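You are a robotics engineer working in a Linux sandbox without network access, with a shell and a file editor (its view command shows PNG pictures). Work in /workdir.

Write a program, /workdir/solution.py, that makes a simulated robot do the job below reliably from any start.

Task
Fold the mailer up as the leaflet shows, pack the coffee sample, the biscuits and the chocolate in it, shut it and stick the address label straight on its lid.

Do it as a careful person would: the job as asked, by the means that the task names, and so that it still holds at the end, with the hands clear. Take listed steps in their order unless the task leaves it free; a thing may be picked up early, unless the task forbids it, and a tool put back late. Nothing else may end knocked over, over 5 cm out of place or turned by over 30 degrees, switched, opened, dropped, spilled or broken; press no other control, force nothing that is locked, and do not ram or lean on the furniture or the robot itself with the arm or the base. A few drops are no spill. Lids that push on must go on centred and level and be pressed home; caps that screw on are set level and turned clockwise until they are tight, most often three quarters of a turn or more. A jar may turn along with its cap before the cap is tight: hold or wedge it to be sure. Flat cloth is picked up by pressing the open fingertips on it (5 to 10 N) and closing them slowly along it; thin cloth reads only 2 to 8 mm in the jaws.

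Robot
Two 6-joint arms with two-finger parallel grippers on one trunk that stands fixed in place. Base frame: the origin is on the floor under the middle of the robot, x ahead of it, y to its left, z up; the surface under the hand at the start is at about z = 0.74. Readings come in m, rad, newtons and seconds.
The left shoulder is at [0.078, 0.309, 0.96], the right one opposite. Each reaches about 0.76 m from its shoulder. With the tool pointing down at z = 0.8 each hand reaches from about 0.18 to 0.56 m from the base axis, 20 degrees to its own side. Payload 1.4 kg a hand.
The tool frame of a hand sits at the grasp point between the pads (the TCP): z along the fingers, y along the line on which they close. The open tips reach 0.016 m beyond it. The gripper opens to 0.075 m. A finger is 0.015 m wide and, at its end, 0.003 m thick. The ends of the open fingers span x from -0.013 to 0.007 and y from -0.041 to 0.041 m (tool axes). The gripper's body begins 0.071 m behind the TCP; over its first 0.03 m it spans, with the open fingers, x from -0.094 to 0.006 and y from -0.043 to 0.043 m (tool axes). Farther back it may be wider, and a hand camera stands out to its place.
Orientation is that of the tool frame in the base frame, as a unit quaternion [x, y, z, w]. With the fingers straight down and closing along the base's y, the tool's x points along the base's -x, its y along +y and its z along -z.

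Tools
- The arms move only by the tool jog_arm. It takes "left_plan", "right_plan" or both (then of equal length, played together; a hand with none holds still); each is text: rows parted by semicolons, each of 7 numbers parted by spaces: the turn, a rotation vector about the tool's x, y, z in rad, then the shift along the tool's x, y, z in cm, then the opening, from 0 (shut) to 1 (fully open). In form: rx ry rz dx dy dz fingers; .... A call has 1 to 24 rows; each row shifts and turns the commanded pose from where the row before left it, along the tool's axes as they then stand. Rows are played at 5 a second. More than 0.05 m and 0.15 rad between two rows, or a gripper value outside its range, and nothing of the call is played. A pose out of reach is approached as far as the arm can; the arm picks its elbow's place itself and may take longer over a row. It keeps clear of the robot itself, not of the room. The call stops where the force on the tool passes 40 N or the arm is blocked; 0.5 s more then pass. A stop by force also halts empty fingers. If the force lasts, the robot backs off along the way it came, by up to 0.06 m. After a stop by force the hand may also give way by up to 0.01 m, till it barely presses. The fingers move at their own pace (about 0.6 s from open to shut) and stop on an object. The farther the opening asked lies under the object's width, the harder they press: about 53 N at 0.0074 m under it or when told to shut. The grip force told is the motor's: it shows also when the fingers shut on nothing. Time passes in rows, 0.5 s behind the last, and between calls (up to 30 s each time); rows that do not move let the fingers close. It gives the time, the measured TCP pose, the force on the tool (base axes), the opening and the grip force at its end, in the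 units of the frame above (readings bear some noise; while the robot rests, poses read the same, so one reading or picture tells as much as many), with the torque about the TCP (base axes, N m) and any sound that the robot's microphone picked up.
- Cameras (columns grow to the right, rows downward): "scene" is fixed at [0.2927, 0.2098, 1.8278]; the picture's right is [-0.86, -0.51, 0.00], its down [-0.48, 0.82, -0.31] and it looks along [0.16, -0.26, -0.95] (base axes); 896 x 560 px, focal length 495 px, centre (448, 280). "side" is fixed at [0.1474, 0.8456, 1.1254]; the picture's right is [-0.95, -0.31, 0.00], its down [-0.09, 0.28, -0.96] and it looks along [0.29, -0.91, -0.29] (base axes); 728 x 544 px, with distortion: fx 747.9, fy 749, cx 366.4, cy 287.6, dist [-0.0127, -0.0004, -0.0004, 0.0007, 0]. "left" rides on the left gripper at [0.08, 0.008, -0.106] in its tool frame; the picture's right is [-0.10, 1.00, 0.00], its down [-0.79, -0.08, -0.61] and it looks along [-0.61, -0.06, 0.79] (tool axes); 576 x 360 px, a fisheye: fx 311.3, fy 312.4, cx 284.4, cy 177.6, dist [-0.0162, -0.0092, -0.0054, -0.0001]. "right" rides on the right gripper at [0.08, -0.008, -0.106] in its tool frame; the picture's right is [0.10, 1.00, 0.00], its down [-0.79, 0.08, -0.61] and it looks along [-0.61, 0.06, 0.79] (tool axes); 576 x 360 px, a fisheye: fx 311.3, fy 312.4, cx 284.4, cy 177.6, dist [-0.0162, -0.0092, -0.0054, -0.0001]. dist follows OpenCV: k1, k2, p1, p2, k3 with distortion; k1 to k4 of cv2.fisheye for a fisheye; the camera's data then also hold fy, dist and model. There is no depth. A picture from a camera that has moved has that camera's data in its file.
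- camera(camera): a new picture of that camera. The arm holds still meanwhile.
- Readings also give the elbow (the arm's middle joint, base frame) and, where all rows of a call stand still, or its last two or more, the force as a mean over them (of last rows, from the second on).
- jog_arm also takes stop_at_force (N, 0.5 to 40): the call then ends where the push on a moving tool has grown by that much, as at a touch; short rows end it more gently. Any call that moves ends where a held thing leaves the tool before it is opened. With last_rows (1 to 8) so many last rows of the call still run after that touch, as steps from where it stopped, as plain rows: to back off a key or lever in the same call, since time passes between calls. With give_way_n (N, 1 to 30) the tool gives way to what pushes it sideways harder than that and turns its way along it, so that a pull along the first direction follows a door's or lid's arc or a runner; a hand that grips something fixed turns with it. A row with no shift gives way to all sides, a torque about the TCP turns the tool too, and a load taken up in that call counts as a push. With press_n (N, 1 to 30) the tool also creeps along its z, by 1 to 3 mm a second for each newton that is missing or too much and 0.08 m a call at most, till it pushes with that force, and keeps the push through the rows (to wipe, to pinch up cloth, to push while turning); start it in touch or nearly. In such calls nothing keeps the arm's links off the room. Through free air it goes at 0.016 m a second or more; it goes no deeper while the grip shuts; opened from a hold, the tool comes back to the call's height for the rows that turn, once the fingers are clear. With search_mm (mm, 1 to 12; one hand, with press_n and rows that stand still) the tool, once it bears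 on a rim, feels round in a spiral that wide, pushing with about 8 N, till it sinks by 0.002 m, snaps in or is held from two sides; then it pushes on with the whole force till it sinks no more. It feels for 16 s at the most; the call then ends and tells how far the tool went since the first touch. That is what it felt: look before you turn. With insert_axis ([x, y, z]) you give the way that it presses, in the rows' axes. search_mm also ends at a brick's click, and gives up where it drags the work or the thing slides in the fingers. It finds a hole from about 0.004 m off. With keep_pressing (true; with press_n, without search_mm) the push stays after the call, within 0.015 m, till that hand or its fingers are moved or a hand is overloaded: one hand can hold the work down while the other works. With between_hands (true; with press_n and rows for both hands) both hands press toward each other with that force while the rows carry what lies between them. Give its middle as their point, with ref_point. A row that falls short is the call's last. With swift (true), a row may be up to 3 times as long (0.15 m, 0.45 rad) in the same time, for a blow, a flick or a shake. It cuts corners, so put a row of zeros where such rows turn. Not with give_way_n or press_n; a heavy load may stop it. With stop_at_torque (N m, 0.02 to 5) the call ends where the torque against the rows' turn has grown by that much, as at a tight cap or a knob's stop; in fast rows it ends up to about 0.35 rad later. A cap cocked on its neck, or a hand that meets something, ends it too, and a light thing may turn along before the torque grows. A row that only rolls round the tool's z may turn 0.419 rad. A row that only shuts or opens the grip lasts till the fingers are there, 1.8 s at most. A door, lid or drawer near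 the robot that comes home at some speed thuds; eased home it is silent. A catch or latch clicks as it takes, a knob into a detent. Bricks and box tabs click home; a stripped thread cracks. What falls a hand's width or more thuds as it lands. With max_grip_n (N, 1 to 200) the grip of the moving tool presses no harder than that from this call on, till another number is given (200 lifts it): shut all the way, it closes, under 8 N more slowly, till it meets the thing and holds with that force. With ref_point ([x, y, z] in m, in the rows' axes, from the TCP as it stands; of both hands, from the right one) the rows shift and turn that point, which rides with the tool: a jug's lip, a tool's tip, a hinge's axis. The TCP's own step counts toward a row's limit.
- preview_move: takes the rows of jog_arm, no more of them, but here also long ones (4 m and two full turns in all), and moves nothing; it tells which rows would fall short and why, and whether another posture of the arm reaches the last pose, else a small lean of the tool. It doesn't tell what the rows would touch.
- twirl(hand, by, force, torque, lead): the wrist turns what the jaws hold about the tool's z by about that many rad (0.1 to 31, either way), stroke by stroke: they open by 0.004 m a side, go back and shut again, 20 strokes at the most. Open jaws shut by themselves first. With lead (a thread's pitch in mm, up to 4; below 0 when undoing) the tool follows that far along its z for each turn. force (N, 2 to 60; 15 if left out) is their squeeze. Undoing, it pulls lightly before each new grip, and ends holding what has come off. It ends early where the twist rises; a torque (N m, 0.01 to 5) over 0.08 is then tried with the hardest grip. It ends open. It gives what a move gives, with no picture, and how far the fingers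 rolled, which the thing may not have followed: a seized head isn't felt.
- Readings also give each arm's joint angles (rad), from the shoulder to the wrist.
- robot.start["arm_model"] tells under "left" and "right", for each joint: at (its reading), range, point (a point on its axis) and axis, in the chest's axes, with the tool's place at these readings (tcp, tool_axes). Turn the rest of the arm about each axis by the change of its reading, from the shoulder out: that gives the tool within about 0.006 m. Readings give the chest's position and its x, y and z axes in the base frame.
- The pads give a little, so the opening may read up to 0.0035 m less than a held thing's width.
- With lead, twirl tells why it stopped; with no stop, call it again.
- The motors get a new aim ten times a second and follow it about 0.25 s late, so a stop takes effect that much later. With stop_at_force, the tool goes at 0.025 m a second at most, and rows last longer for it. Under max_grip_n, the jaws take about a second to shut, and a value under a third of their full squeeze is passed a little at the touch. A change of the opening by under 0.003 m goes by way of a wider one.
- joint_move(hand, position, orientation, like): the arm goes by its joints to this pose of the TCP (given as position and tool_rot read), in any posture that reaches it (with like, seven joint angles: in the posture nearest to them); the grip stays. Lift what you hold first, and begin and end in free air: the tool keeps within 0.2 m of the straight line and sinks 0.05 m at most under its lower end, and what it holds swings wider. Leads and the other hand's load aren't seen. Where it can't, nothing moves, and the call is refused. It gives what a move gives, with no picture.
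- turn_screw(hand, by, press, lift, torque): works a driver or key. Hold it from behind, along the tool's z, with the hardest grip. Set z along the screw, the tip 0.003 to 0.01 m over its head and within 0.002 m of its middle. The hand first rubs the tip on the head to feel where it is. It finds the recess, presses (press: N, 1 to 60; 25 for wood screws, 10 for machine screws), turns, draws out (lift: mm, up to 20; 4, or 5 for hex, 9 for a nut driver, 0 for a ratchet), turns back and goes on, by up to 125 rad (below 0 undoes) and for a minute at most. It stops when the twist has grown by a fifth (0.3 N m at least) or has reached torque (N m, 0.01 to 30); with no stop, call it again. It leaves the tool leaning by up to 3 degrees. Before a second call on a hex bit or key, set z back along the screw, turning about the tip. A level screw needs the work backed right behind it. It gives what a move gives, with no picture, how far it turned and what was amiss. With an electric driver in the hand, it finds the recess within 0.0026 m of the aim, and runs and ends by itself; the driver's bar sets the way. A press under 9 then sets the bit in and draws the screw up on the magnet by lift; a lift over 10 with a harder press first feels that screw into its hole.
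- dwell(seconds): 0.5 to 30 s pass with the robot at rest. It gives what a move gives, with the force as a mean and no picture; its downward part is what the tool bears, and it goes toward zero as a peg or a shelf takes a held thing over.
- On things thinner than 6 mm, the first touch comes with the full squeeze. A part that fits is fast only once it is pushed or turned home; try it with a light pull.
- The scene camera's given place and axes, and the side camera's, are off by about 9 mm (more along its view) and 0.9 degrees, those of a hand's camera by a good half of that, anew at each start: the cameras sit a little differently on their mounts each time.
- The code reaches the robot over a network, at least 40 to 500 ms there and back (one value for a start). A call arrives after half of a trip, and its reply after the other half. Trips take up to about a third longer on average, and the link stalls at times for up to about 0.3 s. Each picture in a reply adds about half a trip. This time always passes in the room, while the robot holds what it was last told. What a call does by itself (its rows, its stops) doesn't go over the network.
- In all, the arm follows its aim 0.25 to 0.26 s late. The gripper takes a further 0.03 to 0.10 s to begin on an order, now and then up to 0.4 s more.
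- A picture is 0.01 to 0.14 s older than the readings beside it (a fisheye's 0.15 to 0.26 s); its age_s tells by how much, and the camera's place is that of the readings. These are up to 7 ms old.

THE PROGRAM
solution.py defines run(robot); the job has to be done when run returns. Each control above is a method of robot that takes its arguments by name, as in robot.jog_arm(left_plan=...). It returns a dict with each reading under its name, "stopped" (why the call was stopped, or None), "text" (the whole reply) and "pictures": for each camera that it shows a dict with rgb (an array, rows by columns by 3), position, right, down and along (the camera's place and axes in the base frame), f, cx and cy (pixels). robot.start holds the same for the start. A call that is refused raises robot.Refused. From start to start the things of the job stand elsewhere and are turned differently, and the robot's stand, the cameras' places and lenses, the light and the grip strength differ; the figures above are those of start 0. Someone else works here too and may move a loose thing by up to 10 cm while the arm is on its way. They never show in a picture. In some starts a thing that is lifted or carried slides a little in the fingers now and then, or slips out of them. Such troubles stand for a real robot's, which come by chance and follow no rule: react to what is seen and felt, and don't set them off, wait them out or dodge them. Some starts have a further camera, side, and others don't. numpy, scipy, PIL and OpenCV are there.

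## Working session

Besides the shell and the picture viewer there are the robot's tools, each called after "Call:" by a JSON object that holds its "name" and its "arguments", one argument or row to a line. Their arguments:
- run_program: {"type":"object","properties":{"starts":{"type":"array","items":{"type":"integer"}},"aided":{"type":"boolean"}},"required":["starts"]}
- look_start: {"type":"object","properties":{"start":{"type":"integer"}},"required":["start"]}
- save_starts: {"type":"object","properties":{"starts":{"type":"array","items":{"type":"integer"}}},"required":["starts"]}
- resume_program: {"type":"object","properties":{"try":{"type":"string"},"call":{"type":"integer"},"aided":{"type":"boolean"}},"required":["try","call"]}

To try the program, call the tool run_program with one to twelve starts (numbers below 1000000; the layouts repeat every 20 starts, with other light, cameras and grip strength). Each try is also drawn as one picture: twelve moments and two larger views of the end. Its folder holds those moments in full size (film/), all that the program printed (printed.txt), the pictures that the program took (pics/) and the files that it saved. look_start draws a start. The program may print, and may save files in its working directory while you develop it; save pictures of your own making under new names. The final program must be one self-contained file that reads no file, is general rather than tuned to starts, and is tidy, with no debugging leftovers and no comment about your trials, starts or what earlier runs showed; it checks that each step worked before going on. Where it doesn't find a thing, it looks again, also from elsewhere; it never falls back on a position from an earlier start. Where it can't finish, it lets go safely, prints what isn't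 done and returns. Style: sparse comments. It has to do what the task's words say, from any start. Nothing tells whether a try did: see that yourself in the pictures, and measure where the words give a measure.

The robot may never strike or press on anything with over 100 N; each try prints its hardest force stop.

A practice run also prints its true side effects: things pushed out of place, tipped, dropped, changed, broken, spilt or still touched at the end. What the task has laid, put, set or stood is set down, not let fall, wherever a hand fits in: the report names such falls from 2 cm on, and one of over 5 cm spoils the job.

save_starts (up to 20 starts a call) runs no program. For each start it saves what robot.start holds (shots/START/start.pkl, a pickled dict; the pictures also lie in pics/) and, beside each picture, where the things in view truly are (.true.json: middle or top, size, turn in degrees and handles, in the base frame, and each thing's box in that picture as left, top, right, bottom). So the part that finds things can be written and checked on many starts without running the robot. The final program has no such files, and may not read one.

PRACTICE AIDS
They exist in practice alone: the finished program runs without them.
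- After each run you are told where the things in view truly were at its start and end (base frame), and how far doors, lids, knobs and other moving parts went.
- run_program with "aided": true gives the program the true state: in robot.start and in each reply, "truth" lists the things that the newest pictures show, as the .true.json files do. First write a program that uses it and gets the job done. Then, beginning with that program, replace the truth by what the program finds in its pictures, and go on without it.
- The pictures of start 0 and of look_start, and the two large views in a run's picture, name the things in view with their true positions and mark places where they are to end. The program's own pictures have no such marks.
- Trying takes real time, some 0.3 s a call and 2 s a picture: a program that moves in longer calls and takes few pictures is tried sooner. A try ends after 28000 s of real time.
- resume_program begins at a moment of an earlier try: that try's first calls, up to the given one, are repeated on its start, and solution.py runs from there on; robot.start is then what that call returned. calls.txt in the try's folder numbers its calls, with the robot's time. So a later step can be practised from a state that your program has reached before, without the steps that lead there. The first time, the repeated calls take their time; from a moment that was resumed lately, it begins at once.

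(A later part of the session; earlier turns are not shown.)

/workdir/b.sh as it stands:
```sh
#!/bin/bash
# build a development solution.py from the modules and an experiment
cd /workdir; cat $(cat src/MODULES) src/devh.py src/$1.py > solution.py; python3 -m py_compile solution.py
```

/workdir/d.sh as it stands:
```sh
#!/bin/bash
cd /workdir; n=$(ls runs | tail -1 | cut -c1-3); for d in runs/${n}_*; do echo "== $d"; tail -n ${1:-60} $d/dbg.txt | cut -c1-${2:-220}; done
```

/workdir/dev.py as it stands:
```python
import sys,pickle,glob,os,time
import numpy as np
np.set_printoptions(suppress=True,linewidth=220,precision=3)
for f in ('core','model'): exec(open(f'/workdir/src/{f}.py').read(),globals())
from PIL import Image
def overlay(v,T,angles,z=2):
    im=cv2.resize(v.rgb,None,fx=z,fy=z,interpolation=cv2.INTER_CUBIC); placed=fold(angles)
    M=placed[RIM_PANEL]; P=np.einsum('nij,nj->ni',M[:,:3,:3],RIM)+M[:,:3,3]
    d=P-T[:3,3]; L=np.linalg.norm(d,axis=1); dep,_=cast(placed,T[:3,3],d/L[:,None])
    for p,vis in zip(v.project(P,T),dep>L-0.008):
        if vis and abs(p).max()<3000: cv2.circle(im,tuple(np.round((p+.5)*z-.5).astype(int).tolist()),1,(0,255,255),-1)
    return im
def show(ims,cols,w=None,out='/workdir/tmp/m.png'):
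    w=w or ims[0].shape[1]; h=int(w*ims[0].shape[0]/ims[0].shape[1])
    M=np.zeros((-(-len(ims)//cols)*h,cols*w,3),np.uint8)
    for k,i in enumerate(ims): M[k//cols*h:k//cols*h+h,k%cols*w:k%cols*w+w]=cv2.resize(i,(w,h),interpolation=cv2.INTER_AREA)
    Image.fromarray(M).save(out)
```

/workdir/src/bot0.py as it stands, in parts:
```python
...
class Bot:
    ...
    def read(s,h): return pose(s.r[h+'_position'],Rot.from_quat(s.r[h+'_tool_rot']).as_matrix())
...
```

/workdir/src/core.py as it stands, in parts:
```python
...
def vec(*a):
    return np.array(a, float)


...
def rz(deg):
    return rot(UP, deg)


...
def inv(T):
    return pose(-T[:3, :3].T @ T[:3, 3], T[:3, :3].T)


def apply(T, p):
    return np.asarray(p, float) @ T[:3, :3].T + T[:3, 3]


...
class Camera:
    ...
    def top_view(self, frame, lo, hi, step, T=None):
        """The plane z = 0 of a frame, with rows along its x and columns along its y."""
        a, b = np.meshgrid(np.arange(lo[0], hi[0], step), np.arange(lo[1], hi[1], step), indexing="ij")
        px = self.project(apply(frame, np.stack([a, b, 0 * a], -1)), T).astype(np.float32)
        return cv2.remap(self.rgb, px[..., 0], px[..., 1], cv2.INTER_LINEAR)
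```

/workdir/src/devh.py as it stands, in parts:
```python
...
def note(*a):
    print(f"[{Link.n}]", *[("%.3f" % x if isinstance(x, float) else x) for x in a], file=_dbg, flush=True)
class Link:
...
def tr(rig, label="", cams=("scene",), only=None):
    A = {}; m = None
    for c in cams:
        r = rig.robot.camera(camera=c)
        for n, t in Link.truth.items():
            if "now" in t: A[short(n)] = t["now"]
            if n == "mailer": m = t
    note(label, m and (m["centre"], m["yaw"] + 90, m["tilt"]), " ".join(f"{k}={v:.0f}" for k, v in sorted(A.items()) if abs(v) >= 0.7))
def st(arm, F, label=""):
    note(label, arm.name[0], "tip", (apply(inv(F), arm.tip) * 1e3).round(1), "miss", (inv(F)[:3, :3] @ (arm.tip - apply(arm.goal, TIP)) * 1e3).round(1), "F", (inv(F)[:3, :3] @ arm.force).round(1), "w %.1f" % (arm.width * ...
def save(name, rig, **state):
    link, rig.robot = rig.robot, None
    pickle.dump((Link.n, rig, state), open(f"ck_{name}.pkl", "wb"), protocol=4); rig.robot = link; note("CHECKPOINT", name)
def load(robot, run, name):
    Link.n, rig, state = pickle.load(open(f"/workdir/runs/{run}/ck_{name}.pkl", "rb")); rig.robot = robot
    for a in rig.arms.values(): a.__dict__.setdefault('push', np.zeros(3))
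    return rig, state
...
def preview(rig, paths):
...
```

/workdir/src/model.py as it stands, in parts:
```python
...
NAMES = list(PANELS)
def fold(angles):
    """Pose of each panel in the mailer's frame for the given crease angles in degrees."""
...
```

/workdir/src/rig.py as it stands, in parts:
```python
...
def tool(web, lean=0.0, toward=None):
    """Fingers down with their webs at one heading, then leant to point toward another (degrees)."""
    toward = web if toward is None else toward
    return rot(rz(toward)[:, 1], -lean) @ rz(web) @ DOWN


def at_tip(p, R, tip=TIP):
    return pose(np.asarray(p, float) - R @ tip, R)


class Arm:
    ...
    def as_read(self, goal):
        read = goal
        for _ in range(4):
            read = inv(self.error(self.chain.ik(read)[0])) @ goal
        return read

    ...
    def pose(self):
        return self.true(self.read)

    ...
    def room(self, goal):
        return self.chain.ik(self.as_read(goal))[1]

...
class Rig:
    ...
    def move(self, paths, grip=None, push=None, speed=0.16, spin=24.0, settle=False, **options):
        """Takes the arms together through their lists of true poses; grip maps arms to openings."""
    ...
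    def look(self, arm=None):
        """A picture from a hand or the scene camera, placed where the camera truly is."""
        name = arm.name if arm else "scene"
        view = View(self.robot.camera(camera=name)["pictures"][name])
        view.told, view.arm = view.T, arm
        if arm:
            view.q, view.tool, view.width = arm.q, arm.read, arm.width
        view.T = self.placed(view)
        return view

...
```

```bash
cd /workdir; cat > src/x1.py <<'E'
def main(robot):
    rig,S=load(robot,'010_start17','hold'); F=S['F']; W=F[:3,:3]
    L,R=rig.left,rig.right
    g=1; tip=vec(0.002,-g*0.0375,0.016)
    for k in range(8):
        lean,f,top,sp=6,5,32,.08
        P=lambda v,z,l=lean:F@at_tip((0,v,z),tool(0,l,90),tip)
        t=lambda:(apply(inv(F)@R.pose,tip)*1e3).round(1)[1:]
        rig.move({R:[P(-.246,0.05),P(-.246,0.015)]},{R:g},settle=True)
        rig.move({R:P(-.246,0.0)},push={R:(0,0,-3)},speed=0.03); a=t()
        rig.move({R:P(-.238,0)},push={R:W@(0,f+3.5,-3)},speed=0.02); b=t()
        E=[apply(fold({'right outer':th,'right top':th*.65,'right inner':th*.6})[NAMES.index('right inner')],(0,-.239,0)) for th in np.linspace(0,top,5)[1:]]
        rig.move({R:[P(e[1],e[2]) for e in E]},push={R:W@(0,f+k%2*2,-1)},speed=sp); tr(rig,f'{lean} {f} {top} {sp} {a} {b} {E[-1][1:]} {t()}',('right',))
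        e=E[-1]
        rig.move({R:P(e[1]-.01,e[2]+.01)},speed=0.05)
        rig.move({R:P(-.26,e[2]+.01)})
        tr(rig,'   released',('right',))
        if Link.truth['mailer right outer wall']['now']>4: break
    else: return
    P=lambda v,z,l=45:F@at_tip((0.025,v,z),tool(0,l,90))
    rig.move({R:[P(-.255,0.06),P(-.25,0.008),P(-.2,.008),P(-.18,.03),P(-.16,.05)]},{R:0},speed=0.08)
    tr(rig,'under',('right','side')); st(R,F)
    A=lambda th,r=.06:(-.093-r*np.cos(np.radians(th))-.002*np.sin(np.radians(th)),r*np.sin(np.radians(th)))
    lo=35
    for top in (60,75,90,105,120,135):
        l=45 if top<=100 else 60
        rig.move({R:[P(*A(th),l) for th in np.arange(lo,top+1,5)]},speed=0.08); tr(rig,f'hold {top}',('right','side')); st(R,F)
        lo=top-60
        rig.move({R:[P(*A(th),l) for th in np.arange(top,max(lo,20)-1,-10)]+[P(-.2,.02)]},speed=0.08); tr(rig,f'   rel',('right','side'))
        lo=max(lo,20)
        if top==90:
            rig.robot.dwell(seconds=20); tr(rig,'   20 s',('right','side'))
            rig.move({R:[P(*A(th),l) for th in np.arange(lo,top+1,5)]},speed=0.08); tr(rig,f'hold {top}',('right','side'))
            rig.robot.dwell(seconds=20)
            rig.move({R:[P(*A(th),l) for th in np.arange(top,max(lo,20)-1,-10)]+[P(-.2,.02)]},speed=0.08); tr(rig,f'   rel after 20 s hold',('right','side'))
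    save('bent',rig,F=F)
E
./b.sh x1
```

```text
(no output)
```

Call:
{"name": "resume_program", "arguments": {
  "try": "010_start17",
  "call": 35,
  "aided": true
}}

```text
start 17: the program ran to its end; ended at 274 s after 117 calls; force stops 0; side effects: gift box is still touched; picture: runs/018_start17/film.png
truly, at the start (base frame, m): mailer middle [0.341, -0.033, 0.741], turned -101.0 degrees; coffee sample middle [0.593, 0.288, 0.756], turned 88.0 degrees; mailer inside top [0.345, -0.034, 0.743], turned -101.0 degrees; biscuits middle [0.499, 0.302, 0.756], turned 79.0 degrees; chocolate middle [0.407, 0.305, 0.756], turned 87.0 degrees; address label middle [0.436, -0.362, 0.815], turned -101.0 degrees; mailer right outer wall middle [0.317, -0.16, 0.741], turned to -0.0 degrees (shut 90.0, open 0.0); mailer right wall top middle [0.309, -0.198, 0.741], turned to 0.0 degrees (shut 90.0, open 0.0); mailer right front ear middle [0.228, -0.13, 0.741], turned to -0.0 degrees (shut 90.0, open 0.0); mailer right back ear middle [0.41, -0.165, 0.741], turned to 0.0 degrees (shut 90.0, open 0.0); mailer front wall middle [0.249, -0.015, 0.741], turned to 0.0 degrees (shut 90.0, open 0.0); mailer back wall middle [0.434, -0.051, 0.741], turned to -0.0 degrees (shut 90.0, open 0.0); mailer right inner wall middle [0.302, -0.235, 0.741], turned to 0.0 degrees (shut 90.0, open 0.0); mailer right lid wing middle [0.504, -0.176, 0.741], turned to 0.0 degrees (shut 90.0, open 0.0); mailer left outer wall middle [0.366, 0.093, 0.741], turned to -0.0 degrees (shut 90.0, open 0.0); mailer lid middle [0.525, -0.069, 0.741], turned to -0.0 degrees (shut 90.0, open 0.0)
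truly, at the end (base frame, m): mailer middle [0.342, -0.031, 0.741], turned -100.0 degrees; coffee sample middle [0.593, 0.288, 0.756], turned 88.0 degrees; mailer inside top [0.346, -0.031, 0.743], turned -100.0 degrees; biscuits middle [0.499, 0.302, 0.756], turned 79.0 degrees; chocolate middle [0.407, 0.305, 0.756], turned 87.0 degrees; address label middle [0.415, -0.337, 0.782], turned -101.0 degrees; mailer left outer wall middle [0.366, 0.096, 0.742], turned to 0.0 degrees (shut 90.0, open 0.0); mailer front wall middle [0.25, -0.014, 0.742], turned to 0.1 degrees (shut 90.0, open 0.0); mailer right wall top middle [0.321, -0.147, 0.812], turned to 14.5 degrees (shut 90.0, open 0.0); mailer back wall middle [0.436, -0.048, 0.741], turned to 0.0 degrees (shut 90.0, open 0.0); mailer right outer wall middle [0.323, -0.134, 0.775], turned to 69.8 degrees (shut 90.0, open 0.0); mailer left front ear middle [0.272, 0.101, 0.742], turned to 0.0 degrees (shut 90.0, open 0.0); mailer left back ear middle [0.455, 0.067, 0.742], turned to 0.0 degrees (shut 90.0, open 0.0); mailer right back ear middle [0.413, -0.162, 0.742], turned to 0.0 degrees (shut 90.0, open 0.0); mailer left wall top middle [0.373, 0.135, 0.742], turned to -0.0 degrees (shut 90.0, open 0.0); mailer right inner wall middle [0.321, -0.15, 0.85], turned to 1.0 degrees (shut 90.0, open 0.0)
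truly, parts that move: mailer right outer wall turns from 90 (shut) to 0 (open) degrees: -0 at the start, -0 to 132.2 on the way, 69.8 at the end; mailer right wall top turns from 90 (shut) to 0 (open) degrees: 0 at the start, -1.1 to 41.7 on the way, 14.5 at the end; mailer right front ear turns from 90 (shut) to 0 (open) degrees: -0 at the start, -0 to -0 on the way, 0 at the end; mailer right back ear turns from 90 (shut) to 0 (open) degrees: 0 at the start, 0 to 0 on the way, 0 at the end; mailer front wall turns from 90 (shut) to 0 (open) degrees: 0 at the start, 0 to 0.1 on the way, 0.1 at the end; mailer back wall turns from 90 (shut) to 0 (open) degrees: -0 at the start, -0 to -0 on the way, 0 at the end; mailer right inner wall turns from 90 (shut) to 0 (open) degrees: 0 at the start, -6.6 to 13 on the way, 1 at the end; mailer right lid wing turns from 90 (shut) to 0 (open) degrees: 0 at the start, 0 to 0 on the way, 0 at the end
```

```bash
cd /workdir; ./d.sh
```

```text
== runs/018_start17
[43] 6 5 32 0.08 [-248.5   -0.5] [-234.5    0. ] [-0.179  0.108] [-156.3  107.5] ([0.341, -0.033, 0.741], -11.0, 0) Rinner=-1 Router=1 Rtop=-1
[46]    released ([0.341, -0.033, 0.741], -11.0, 0) Rinner=-1 Router=1 Rtop=-1
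[53] 6 5 32 0.08 [-249.4   -0.4] [-233.5    0.1] [-0.179  0.108] [-147.2  110.8] ([0.342, -0.032, 0.741], -11.0, 0) Router=1 Rtop=-1
[56]    released ([0.342, -0.032, 0.741], -11.0, 0) Rinner=-1 Router=1 Rtop=-1
[64] 6 5 32 0.08 [-248.    -0.3] [-233.4    0.3] [-0.179  0.108] [-157.7  107.7] ([0.342, -0.032, 0.741], -11.0, 0) Rinner=-1 Router=1 Rtop=-1
[67]    released ([0.342, -0.032, 0.741], -11.0, 0) Rinner=-1 Router=1 Rtop=-1
[76] 6 5 32 0.08 [-246.9   -0.2] [-232.8    0.2] [-0.179  0.108] [-147.8  110.1] ([0.342, -0.032, 0.741], -11.0, 0) Rinner=-1 Router=1 Rtop=-1
[79]    released ([0.342, -0.032, 0.741], -11.0, 0) Rinner=-1 Router=1 Rtop=-1
[88] 6 5 32 0.08 [-247.4   -0.4] [-232.9    0.5] [-0.179  0.108] [-155.9  110.4] ([0.342, -0.032, 0.741], -11.0, 0) 
[91]    released ([0.342, -0.032, 0.741], -11.0, 0) 
[100] 6 5 32 0.08 [-247.2   -0.3] [-232.8    0.2] [-0.179  0.108] [-158.   109.2] ([0.342, -0.031, 0.741], -11.0, 0) Rinner=13 Router=31 Rtop=42
[103]    released ([0.342, -0.031, 0.741], -11.0, 0) Router=7 Rtop=16
[106] under ([0.342, -0.031, 0.741], -11.0, 0) Rinner=5 Router=26 Rtop=30
[106]  r tip [  24.5 -162.5   48.3] miss [-0.5 -2.5 -1.7] F [ 4.1 -4.6 -1.5] w 0.1
[109] hold 60 ([0.342, -0.03, 0.741], -10.0, 0) Rinner=-1 Router=51 Rtop=14
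[109]  r tip [  22.7 -129.8   50.5] miss [-2.3 -5.1 -1.5] F [ 0.2 -5.4  0.9] w 0.1
[112]    rel ([0.342, -0.03, 0.741], -10.0, 0) Rinner=1 Router=23 Rtop=18
[115] hold 75 ([0.342, -0.03, 0.741], -10.0, 0) Rinner=-7 Router=68 Rtop=2
[115]  r tip [  23.5 -113.4   60.1] miss [-1.5 -3.   2.1] F [ 2.1 -4.9  0.8] w 0.1
[118]    rel ([0.342, -0.03, 0.741], -10.0, 0) Rinner=1 Router=32 Rtop=15
[121] hold 90 ([0.342, -0.03, 0.741], -10.0, 0) Router=84 Rtop=11
[121]  r tip [ 27.4 -96.   61.4] miss [ 2.4 -1.   1.4] F [-2.2 -2.9  1.4] w 0.1
[124]    rel ([0.342, -0.03, 0.741], -10.0, 0) Router=40 Rtop=14
[127]    20 s ([0.342, -0.03, 0.741], -10.0, 0) Router=40 Rtop=14
[130] hold 90 ([0.342, -0.03, 0.741], -10.0, 0) Rinner=1 Router=83 Rtop=15
[134]    rel after 20 s hold ([0.342, -0.03, 0.741], -10.0, 0) Rinner=1 Router=46 Rtop=15
[137] hold 105 ([0.342, -0.03, 0.741], -10.0, 0) Rinner=1 Router=100 Rtop=15
[137]  r tip [ 24.5 -78.8  59.8] miss [-0.5  0.6  1.9] F [ 0.3 -2.3  2.9] w 0.1
[140]    rel ([0.342, -0.031, 0.741], -10.0, 0) Rinner=1 Router=52 Rtop=15
[143] hold 120 ([0.342, -0.031, 0.741], -10.0, 0) Rinner=1 Router=115 Rtop=15
[143]  r tip [ 24.9 -64.   55.5] miss [-0.1  0.8  3.6] F [ 0.8 -2.   1.8] w 0.1
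[146]    rel ([0.342, -0.031, 0.741], -10.0, 0) Rinner=1 Router=60 Rtop=14
[149] hold 135 ([0.342, -0.031, 0.741], -10.0, 0) Rinner=1 Router=132 Rtop=14
[149]  r tip [ 24.2 -50.8  44.8] miss [-0.8  1.2  2.4] F [-2.3 -2.3  3.5] w 0.1
[152]    rel ([0.342, -0.031, 0.741], -10.0, 0) Rinner=1 Router=70 Rtop=14
[152] CHECKPOINT bent
```

```bash
cd /workdir; cat > tmp/tops.py <<'E'
exec(open('/workdir/dev.py').read())
ims=[]
for s in range(20):
    st=pickle.load(open(f'/workdir/shots/{s}/start.pkl','rb'))
    v=Camera(st['pictures']['scene'])
    im=v.top_view(pose((0,0,0.74)),(0.1,-0.65),(1.0,0.55),0.003)[::-1,::-1].copy()
    px=lambda x,y:(int((0.55-y)/0.003),int((1.0-x)/0.003))
    for x in (0.3,0.5,0.7,0.9):
        for y in (-.4,-.2,0,.2,.4): cv2.circle(im,px(x,y),1,(0,0,255),-1)
    cv2.putText(im,str(s),(3,14),0,.5,(255,0,0),2)
    ims.append(im)
show(ims,5,out='/workdir/tmp/m.png')
E
python3 tmp/tops.py
```

```text
(no output)
```

View /workdir/tmp/m.png

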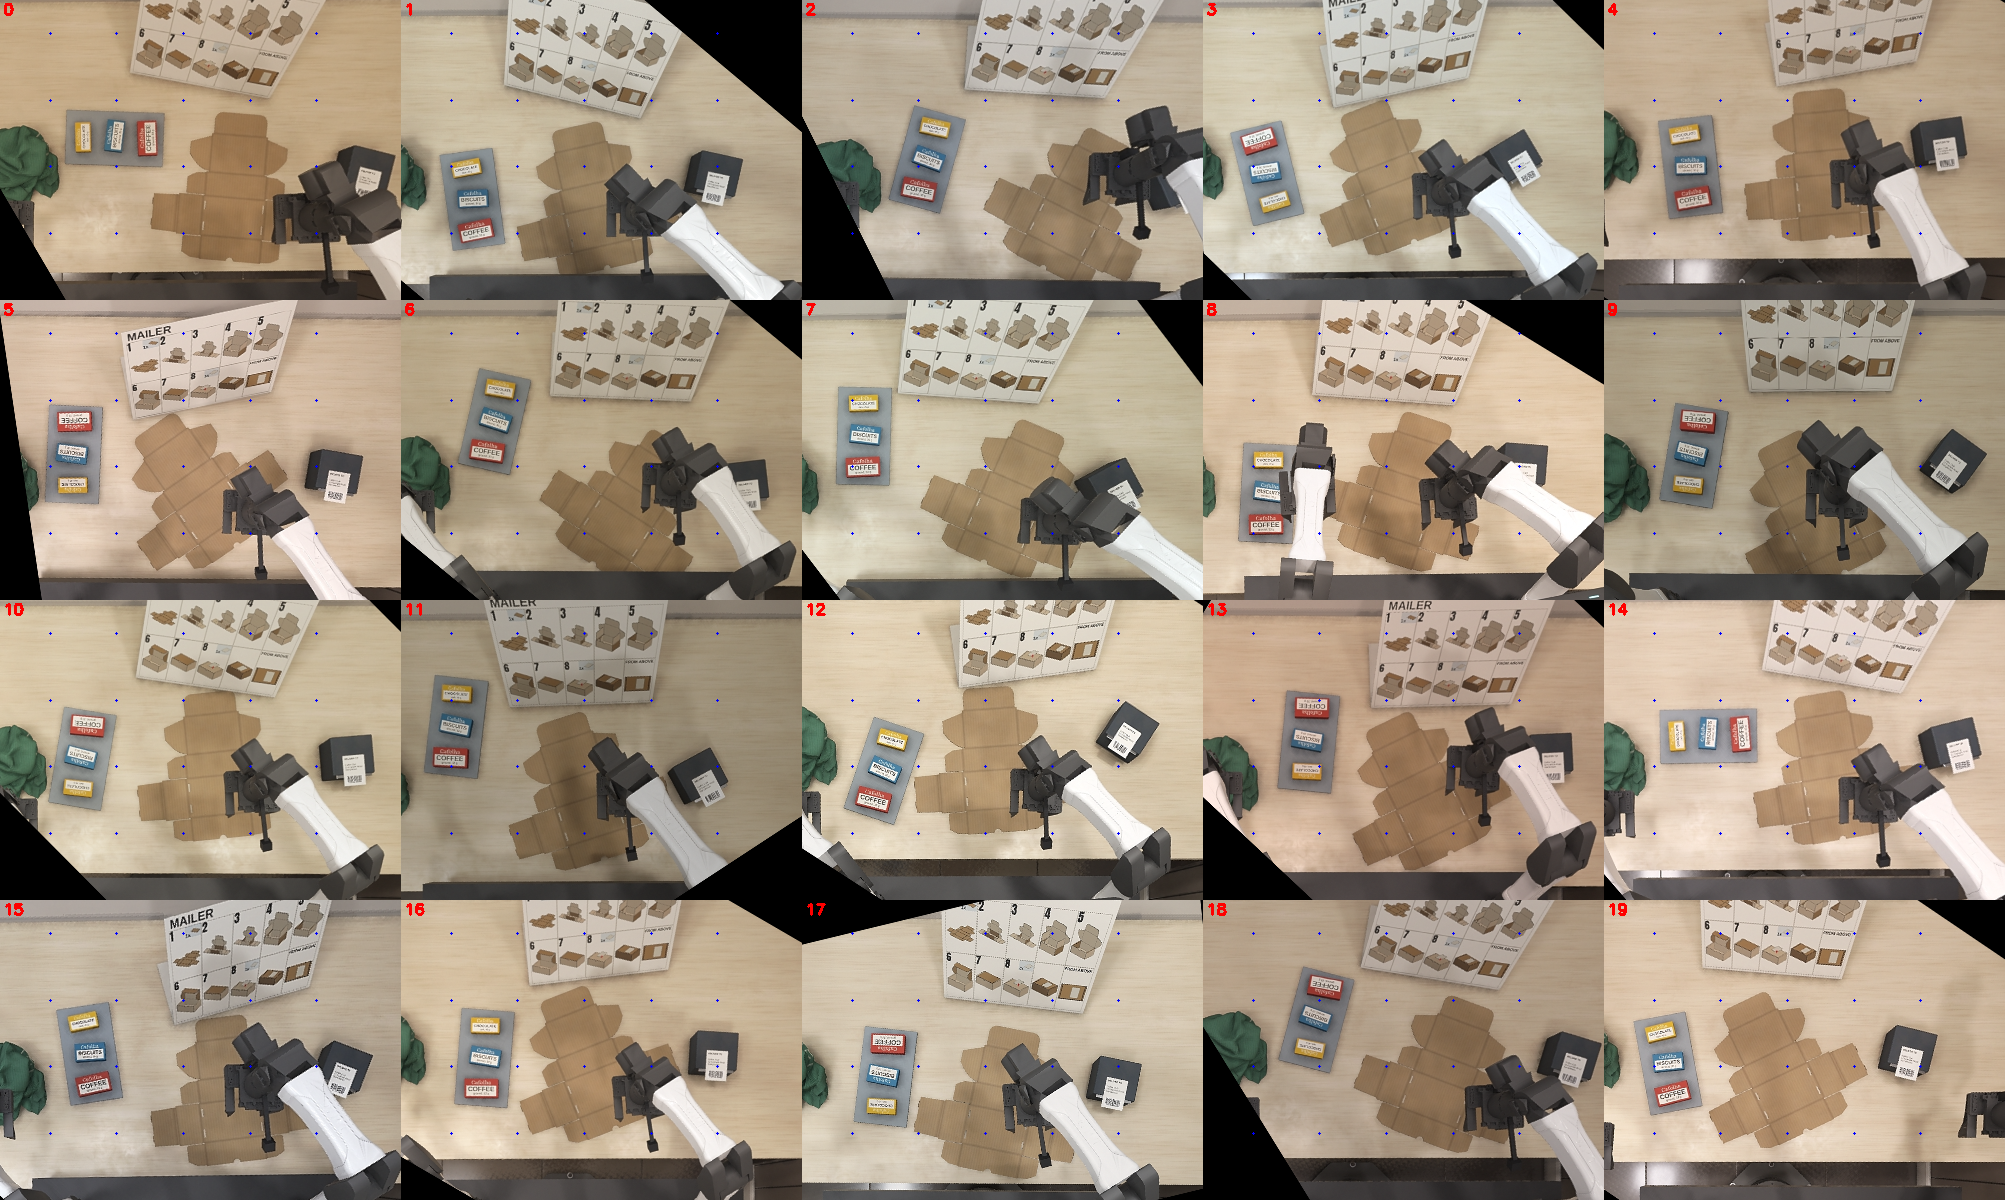

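```bash
cd /workdir; cat > src/x1.py <<'E'
import re
def main(robot):
    rig,S=load(robot,'010_start17','hold'); F=S['F']; W=F[:3,:3]
    L,R=rig.left,rig.right
    rng=np.random.default_rng(0); data=[]
    def probe(kind,T0,d,n=22,step=.006):
        Ts=[pose(T0[:3,3]+d*step*k,T0[:3,:3]) for k in range(n)]
        rooms=[R.room(T) for T in Ts]
        if min(rooms[:8])<.05: return
        Ts=Ts[:next((k for k,r in enumerate(rooms) if r<.05),n)]
        up=pose((T0[0,3],min(T0[1,3],-.25),1.0),T0[:3,:3])
        if R.room(up)<.05: return
        try: r=preview(rig,{R:[up]+Ts})
        except robot.Refused as e: note('refused',e); return
        data.append((kind,[R.as_read(T) for T in Ts],L.read.copy(),r['text'],r['every row is in reach'] if 'every row is in reach' in r else None))
    rig.move({R:pose((.33,-.3,.98),tool(0,10))})
    while len(data)<70:
        probe('beam',at_tip((.36,rng.uniform(-.45,-.15),rng.uniform(.745,.85)),tool(rng.uniform(-110,130),rng.uniform(0,60),rng.uniform(-90,110))),vec(-1,0,0),step=.008)
    for j,(w,l,t) in enumerate(((0,10,-45),(-90,20,-60),(-150,30,-80),(40,40,-60),(-50,45,-50))):
        rig.move({L:F@at_tip((0.02,0.0,.06),tool(w,l,t))})
        n0=len(data)
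        while len(data)<n0+45:
            d=rz(rng.uniform(40,140))[:,0]
            probe('hand',at_tip(L.tip+vec(*rng.uniform(-.04,.04,3))-d*.17,tool(rng.uniform(-90,160),rng.uniform(0,50),rng.uniform(-20,110))),d,step=.008)
    pickle.dump((data,L.chain,R.chain),open('clear.pkl','wb'))
E
./b.sh x1
```

```text
(no output)
```

Call:
{"name": "resume_program", "arguments": {
  "try": "010_start17",
  "call": 35
}}

```text
start 17: the program ran to its end; ended at 197 s after 209 calls; force stops 0; side effects: none; picture: runs/019_start17/film.png
truly, at the start (base frame, m): mailer middle [0.341, -0.033, 0.741], turned -101.0 degrees; coffee sample middle [0.593, 0.288, 0.756], turned 88.0 degrees; mailer inside top [0.345, -0.034, 0.743], turned -101.0 degrees; biscuits middle [0.499, 0.302, 0.756], turned 79.0 degrees; chocolate middle [0.407, 0.305, 0.756], turned 87.0 degrees; address label middle [0.436, -0.362, 0.815], turned -101.0 degrees; mailer right outer wall middle [0.317, -0.16, 0.741], turned to -0.0 degrees (shut 90.0, open 0.0); mailer right wall top middle [0.309, -0.198, 0.741], turned to 0.0 degrees (shut 90.0, open 0.0); mailer right front ear middle [0.228, -0.13, 0.741], turned to -0.0 degrees (shut 90.0, open 0.0); mailer right back ear middle [0.41, -0.165, 0.741], turned to 0.0 degrees (shut 90.0, open 0.0); mailer front wall middle [0.249, -0.015, 0.741], turned to 0.0 degrees (shut 90.0, open 0.0); mailer back wall middle [0.434, -0.051, 0.741], turned to -0.0 degrees (shut 90.0, open 0.0); mailer right inner wall middle [0.302, -0.235, 0.741], turned to 0.0 degrees (shut 90.0, open 0.0); mailer right lid wing middle [0.504, -0.176, 0.741], turned to 0.0 degrees (shut 90.0, open 0.0); mailer left outer wall middle [0.366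, 0.093, 0.741], turned to -0.0 degrees (shut 90.0, open 0.0); mailer lid middle [0.525, -0.069, 0.741], turned to -0.0 degrees (shut 90.0, open 0.0)
truly, at the end (base frame, m): mailer middle [0.341, -0.034, 0.741], turned -101.0 degrees; coffee sample middle [0.593, 0.288, 0.756], turned 88.0 degrees; mailer inside top [0.345, -0.035, 0.743], turned -101.0 degrees; biscuits middle [0.499, 0.302, 0.756], turned 79.0 degrees; chocolate middle [0.407, 0.305, 0.756], turned 87.0 degrees; address label middle [0.436, -0.362, 0.815], turned -101.0 degrees; mailer back wall middle [0.434, -0.052, 0.741], turned to 0.0 degrees (shut 90.0, open 0.0); mailer front wall middle [0.248, -0.016, 0.742], turned to 0.0 degrees (shut 90.0, open 0.0); mailer left outer wall middle [0.365, 0.093, 0.742], turned to 0.0 degrees (shut 90.0, open 0.0); mailer left back ear middle [0.454, 0.063, 0.742], turned to 0.0 degrees (shut 90.0, open 0.0); mailer right outer wall middle [0.316, -0.16, 0.742], turned to 0.0 degrees (shut 90.0, open 0.0); mailer right back ear middle [0.41, -0.166, 0.741], turned to 0.0 degrees (shut 90.0, open 0.0); mailer left front ear middle [0.272, 0.098, 0.742], turned to 0.0 degrees (shut 90.0, open 0.0); mailer left wall top middle [0.373, 0.131, 0.742], turned to -0.0 degrees (shut 90.0, open 0.0); mailer lid middle [0.525, -0.069, 0.742], turned to 0.0 degrees (shut 90.0, open 0.0); mailer right front ear middle [0.227, -0.13, 0.742], turned to 0.0 degrees (shut 90.0, open 0.0)
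truly, parts that move: mailer right outer wall turns from 90 (shut) to 0 (open) degrees: -0 at the start, -0 to -0 on the way, 0 at the end; mailer right wall top turns from 90 (shut) to 0 (open) degrees: 0 at the start, 0 to 0 on the way, 0 at the end; mailer right front ear turns from 90 (shut) to 0 (open) degrees: -0 at the start, -0 to -0 on the way, 0 at the end; mailer right back ear turns from 90 (shut) to 0 (open) degrees: 0 at the start, 0 to 0 on the way, 0 at the end; mailer front wall turns from 90 (shut) to 0 (open) degrees: 0 at the start, 0 to 0 on the way, 0 at the end; mailer back wall turns from 90 (shut) to 0 (open) degrees: -0 at the start, -0 to -0 on the way, 0 at the end; mailer right inner wall turns from 90 (shut) to 0 (open) degrees: 0 at the start, 0 to 0 on the way, 0 at the end; mailer right lid wing turns from 90 (shut) to 0 (open) degrees: 0 at the start, 0 to 0 on the way, 0 at the end
CRASH
```

```bash
cd /workdir; ./d.sh 10; python3 - <<'E'
import pickle,glob,sys,types,re,collections
exec(open('dev.py').read())
m=types.ModuleType('sol'); m.Chain=Chain; sys.modules['sol']=m
data,cl,cr=pickle.load(open(sorted(glob.glob('runs/*/clear.pkl'))[-1],'rb'))
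c=collections.Counter()
for k,Ts,L,t,_ in data:
    m=re.search(r'\(row (\d+): ([^;]*)',t); c[k,m and m[2],m and int(m[1])<=2]+=1
print(c); print(data[100][3])
E
```

```text
== runs/019_start17
  File "solution.py", line 694, in run
    try: main(Link(robot))
         ~~~~^^^^^^^^^^^^^
  File "solution.py", line 724, in main
    rig.move({L:F@at_tip((0.02,0.0,.06),tool(w,l,t))})
    ~~~~~~~~^^^^^^^^^^^^^^^^^^^^^^^^^^^^^^^^^^^^^^^^^^
  File "solution.py", line 456, in move
    raise Failed(f"the {a.name} arm cannot reach {np.round(aims[a][-1][:3, 3], 3)}")
sol.Failed: the left arm cannot reach [ 0.363 -0.021  0.808]
Traceback (most recent call last):
  File "<stdin>", line 4, in <module>
IndexError: list index out of range
```

```bash
cd /workdir; python3 - <<'E'
s=open('src/x1.py').read()
s=s.replace("        rig.move({L:F@at_tip((0.02,0.0,.06),tool(w,l,t))})\n","        try: rig.move({L:F@at_tip((0.02,0.0,.06),tool(w,l,t))})\n        except Failed: continue\n")
s=s.replace("((0,10,-45),(-90,20,-60),(-150,30,-80),(40,40,-60),(-50,45,-50))","((0,10,-45),(-70,20,-50),(-120,25,-45),(-60,45,-60),(20,35,-45))")
open('src/x1.py','w').write(s)
E
./b.sh x1
```

```text
(no output)
```

Call:
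{"name": "resume_program", "arguments": {
  "try": "010_start17",
  "call": 35
}}

```text
start 17: the program ran to its end; ended at 261 s after 301 calls; force stops 0; side effects: none; picture: runs/020_start17/film.png
truly, at the start (base frame, m): mailer middle [0.341, -0.033, 0.741], turned -101.0 degrees; coffee sample middle [0.593, 0.288, 0.756], turned 88.0 degrees; mailer inside top [0.345, -0.034, 0.743], turned -101.0 degrees; biscuits middle [0.499, 0.302, 0.756], turned 79.0 degrees; chocolate middle [0.407, 0.305, 0.756], turned 87.0 degrees; address label middle [0.436, -0.362, 0.815], turned -101.0 degrees; mailer right outer wall middle [0.317, -0.16, 0.741], turned to -0.0 degrees (shut 90.0, open 0.0); mailer right wall top middle [0.309, -0.198, 0.741], turned to 0.0 degrees (shut 90.0, open 0.0); mailer right front ear middle [0.228, -0.13, 0.741], turned to -0.0 degrees (shut 90.0, open 0.0); mailer right back ear middle [0.41, -0.165, 0.741], turned to 0.0 degrees (shut 90.0, open 0.0); mailer front wall middle [0.249, -0.015, 0.741], turned to 0.0 degrees (shut 90.0, open 0.0); mailer back wall middle [0.434, -0.051, 0.741], turned to -0.0 degrees (shut 90.0, open 0.0); mailer right inner wall middle [0.302, -0.235, 0.741], turned to 0.0 degrees (shut 90.0, open 0.0); mailer right lid wing middle [0.504, -0.176, 0.741], turned to 0.0 degrees (shut 90.0, open 0.0); mailer left outer wall middle [0.366, 0.093, 0.741], turned to -0.0 degrees (shut 90.0, open 0.0); mailer lid middle [0.525, -0.069, 0.741], turned to -0.0 degrees (shut 90.0, open 0.0)
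truly, at the end (base frame, m): mailer middle [0.341, -0.034, 0.742], turned -101.0 degrees; coffee sample middle [0.593, 0.288, 0.756], turned 88.0 degrees; mailer inside top [0.345, -0.035, 0.743], turned -101.0 degrees; biscuits middle [0.499, 0.302, 0.756], turned 79.0 degrees; chocolate middle [0.407, 0.305, 0.756], turned 87.0 degrees; address label middle [0.436, -0.362, 0.815], turned -101.0 degrees; mailer back wall middle [0.434, -0.052, 0.742], turned to -0.0 degrees (shut 90.0, open 0.0); mailer front wall middle [0.248, -0.016, 0.742], turned to 0.0 degrees (shut 90.0, open 0.0); mailer left outer wall middle [0.365, 0.093, 0.742], turned to 0.0 degrees (shut 90.0, open 0.0); mailer left back ear middle [0.454, 0.063, 0.742], turned to 0.0 degrees (shut 90.0, open 0.0); mailer right outer wall middle [0.316, -0.16, 0.742], turned to 0.0 degrees (shut 90.0, open 0.0); mailer right back ear middle [0.41, -0.166, 0.742], turned to 0.0 degrees (shut 90.0, open 0.0); mailer left front ear middle [0.272, 0.098, 0.742], turned to 0.0 degrees (shut 90.0, open 0.0); mailer left wall top middle [0.373, 0.131, 0.742], turned to -0.0 degrees (shut 90.0, open 0.0); mailer right front ear middle [0.227, -0.13, 0.742], turned to 0.0 degrees (shut 90.0, open 0.0); mailer lid middle [0.525, -0.069, 0.742], turned to -0.0 degrees (shut 90.0, open 0.0)
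truly, parts that move: mailer right outer wall turns from 90 (shut) to 0 (open) degrees: -0 at the start, -0 to -0 on the way, 0 at the end; mailer right wall top turns from 90 (shut) to 0 (open) degrees: 0 at the start, 0 to 0 on the way, 0 at the end; mailer right front ear turns from 90 (shut) to 0 (open) degrees: -0 at the start, -0 to -0 on the way, 0 at the end; mailer right back ear turns from 90 (shut) to 0 (open) degrees: 0 at the start, 0 to 0 on the way, 0 at the end; mailer front wall turns from 90 (shut) to 0 (open) degrees: 0 at the start, 0 to 0 on the way, 0 at the end; mailer back wall turns from 90 (shut) to 0 (open) degrees: -0 at the start, -0 to -0 on the way, -0 at the end; mailer right inner wall turns from 90 (shut) to 0 (open) degrees: 0 at the start, 0 to 0 on the way, 0 at the end; mailer right lid wing turns from 90 (shut) to 0 (open) degrees: 0 at the start, 0 to 0 on the way, 0 at the end
```

```bash
cd /workdir; ./d.sh 10; cat > tmp/clear.py <<'E'
import pickle,glob,sys,types,re,collections
exec(open('/workdir/dev.py').read())
m=types.ModuleType('sol'); m.Chain=Chain; sys.modules['sol']=m
data,cl,cr=pickle.load(open(sorted(glob.glob('/workdir/runs/*/clear.pkl'))[-1],'rb'))
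E
python3 - <<'E'
exec(open('/workdir/tmp/clear.py').read())
c=collections.Counter()
for k,Ts,L,t,_ in data:
    m=re.search(r'\(row (\d+): ([^;]*)',t); c[k,m and m[2],m and int(m[1])<=2]+=1
print(c); print(data[100][3]); print(cr.point, cr.lo, cr.hi)
E
```

```text
== runs/020_start17
Counter({('hand', 'the arm would meet the other arm', False): 128, ('hand', None, None): 65, ('beam', "the arm would meet the robot's body", False): 49, ('hand', "the arm would meet the robot's body", True): 22, ('beam', None, None): 20, ('hand', 'the arm would meet the other arm', True): 9, ('beam', 'the arm would meet the other arm', True): 1, ('hand', "the arm would meet the robot's body", False): 1})
every row is in reach
[[ 0.06  -0.3    0.919]
 [ 0.077 -0.289  0.96 ]
 [ 0.15  -0.241  1.209]
 [ 0.361 -0.102  1.198]
 [ 0.394 -0.08   1.124]
 [ 0.361 -0.102  1.089]] [-2.583 -1.536  0.035 -1.536  0.035 -2.059] [3.019 2.059 3.054 1.536 3.107 2.059]
```

```bash
cd /workdir; cat > tmp/ov.py <<'E'
exec(open('/workdir/dev.py').read())
import json
ims=[]
for s in (0,4,10,12,14,16,17,3,1,15,19,7):
    st=pickle.load(open(f'/workdir/shots/{s}/start.pkl','rb'))
    print(s,list(st['pictures']), np.round(st['left_position'],2), np.round(st['pictures']['side']['position'],2) if 'side' in st['pictures'] else '')
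st=pickle.load(open(f'/workdir/shots/0/start.pkl','rb'))
v=Camera(st['pictures']['side'])
T=pose(st['left_position'],Rot.from_quat(st['left_tool_rot']).as_matrix())
# picture of the plane y=+0.04 of the tool (near finger)
fr=T@pose((0,0.04,0),np.array([[0,1,0],[0,0,1],[1,0,0]]))
im=v.top_view(fr,(-0.2,-0.13),(0.04,0.13),0.0003)
im=np.clip((im/255.)**.55*255,0,255).astype(np.uint8)
for z in range(-200,41,20):
    for x in range(-120,131,20): cv2.circle(im,(int((x+130)/.3),int((z+200)/.3)),4 if x==0 or z==0 else 2,(255,0,0),-1)
Image.fromarray(im).save('/workdir/tmp/m.png')
E
python3 tmp/ov.py
```

```text
0 ['scene', 'right', 'left', 'side'] [0.28 0.44 0.99] [0.15 0.85 1.13]
4 ['scene', 'right', 'left', 'side'] [0.26 0.46 0.99] [0.61 0.89 1.2 ]
10 ['scene', 'right', 'left', 'side'] [0.25 0.48 0.96] [0.4  0.93 1.14]
12 ['scene', 'right', 'left', 'side'] [0.25 0.48 0.96] [0.44 0.93 1.18]
14 ['scene', 'right', 'left', 'side'] [0.27 0.45 0.96] [0.31 0.9  1.05]
16 ['scene', 'right', 'left', 'side'] [0.3  0.55 0.96] [-0.06  0.86  1.14]
17 ['scene', 'right', 'left', 'side'] [0.24 0.49 1.02] [0.28 0.96 1.06]
3 ['scene', 'right', 'left', 'side'] [0.24 0.49 1.02] [0.09 0.91 1.1 ]
1 ['scene', 'right', 'left', 'side'] [0.23 0.5  1.  ] [0.28 1.6  1.55]
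15 ['scene', 'right', 'left', 'side'] [0.26 0.47 1.01] [ 0.33 -0.71  1.6 ]
19 ['scene', 'right', 'left', 'side'] [0.22 0.51 1.  ] [0.45 0.99 1.17]
7 ['scene', 'right', 'left', 'side'] [0.27 0.58 0.96] [0.72 0.92 1.25]
```

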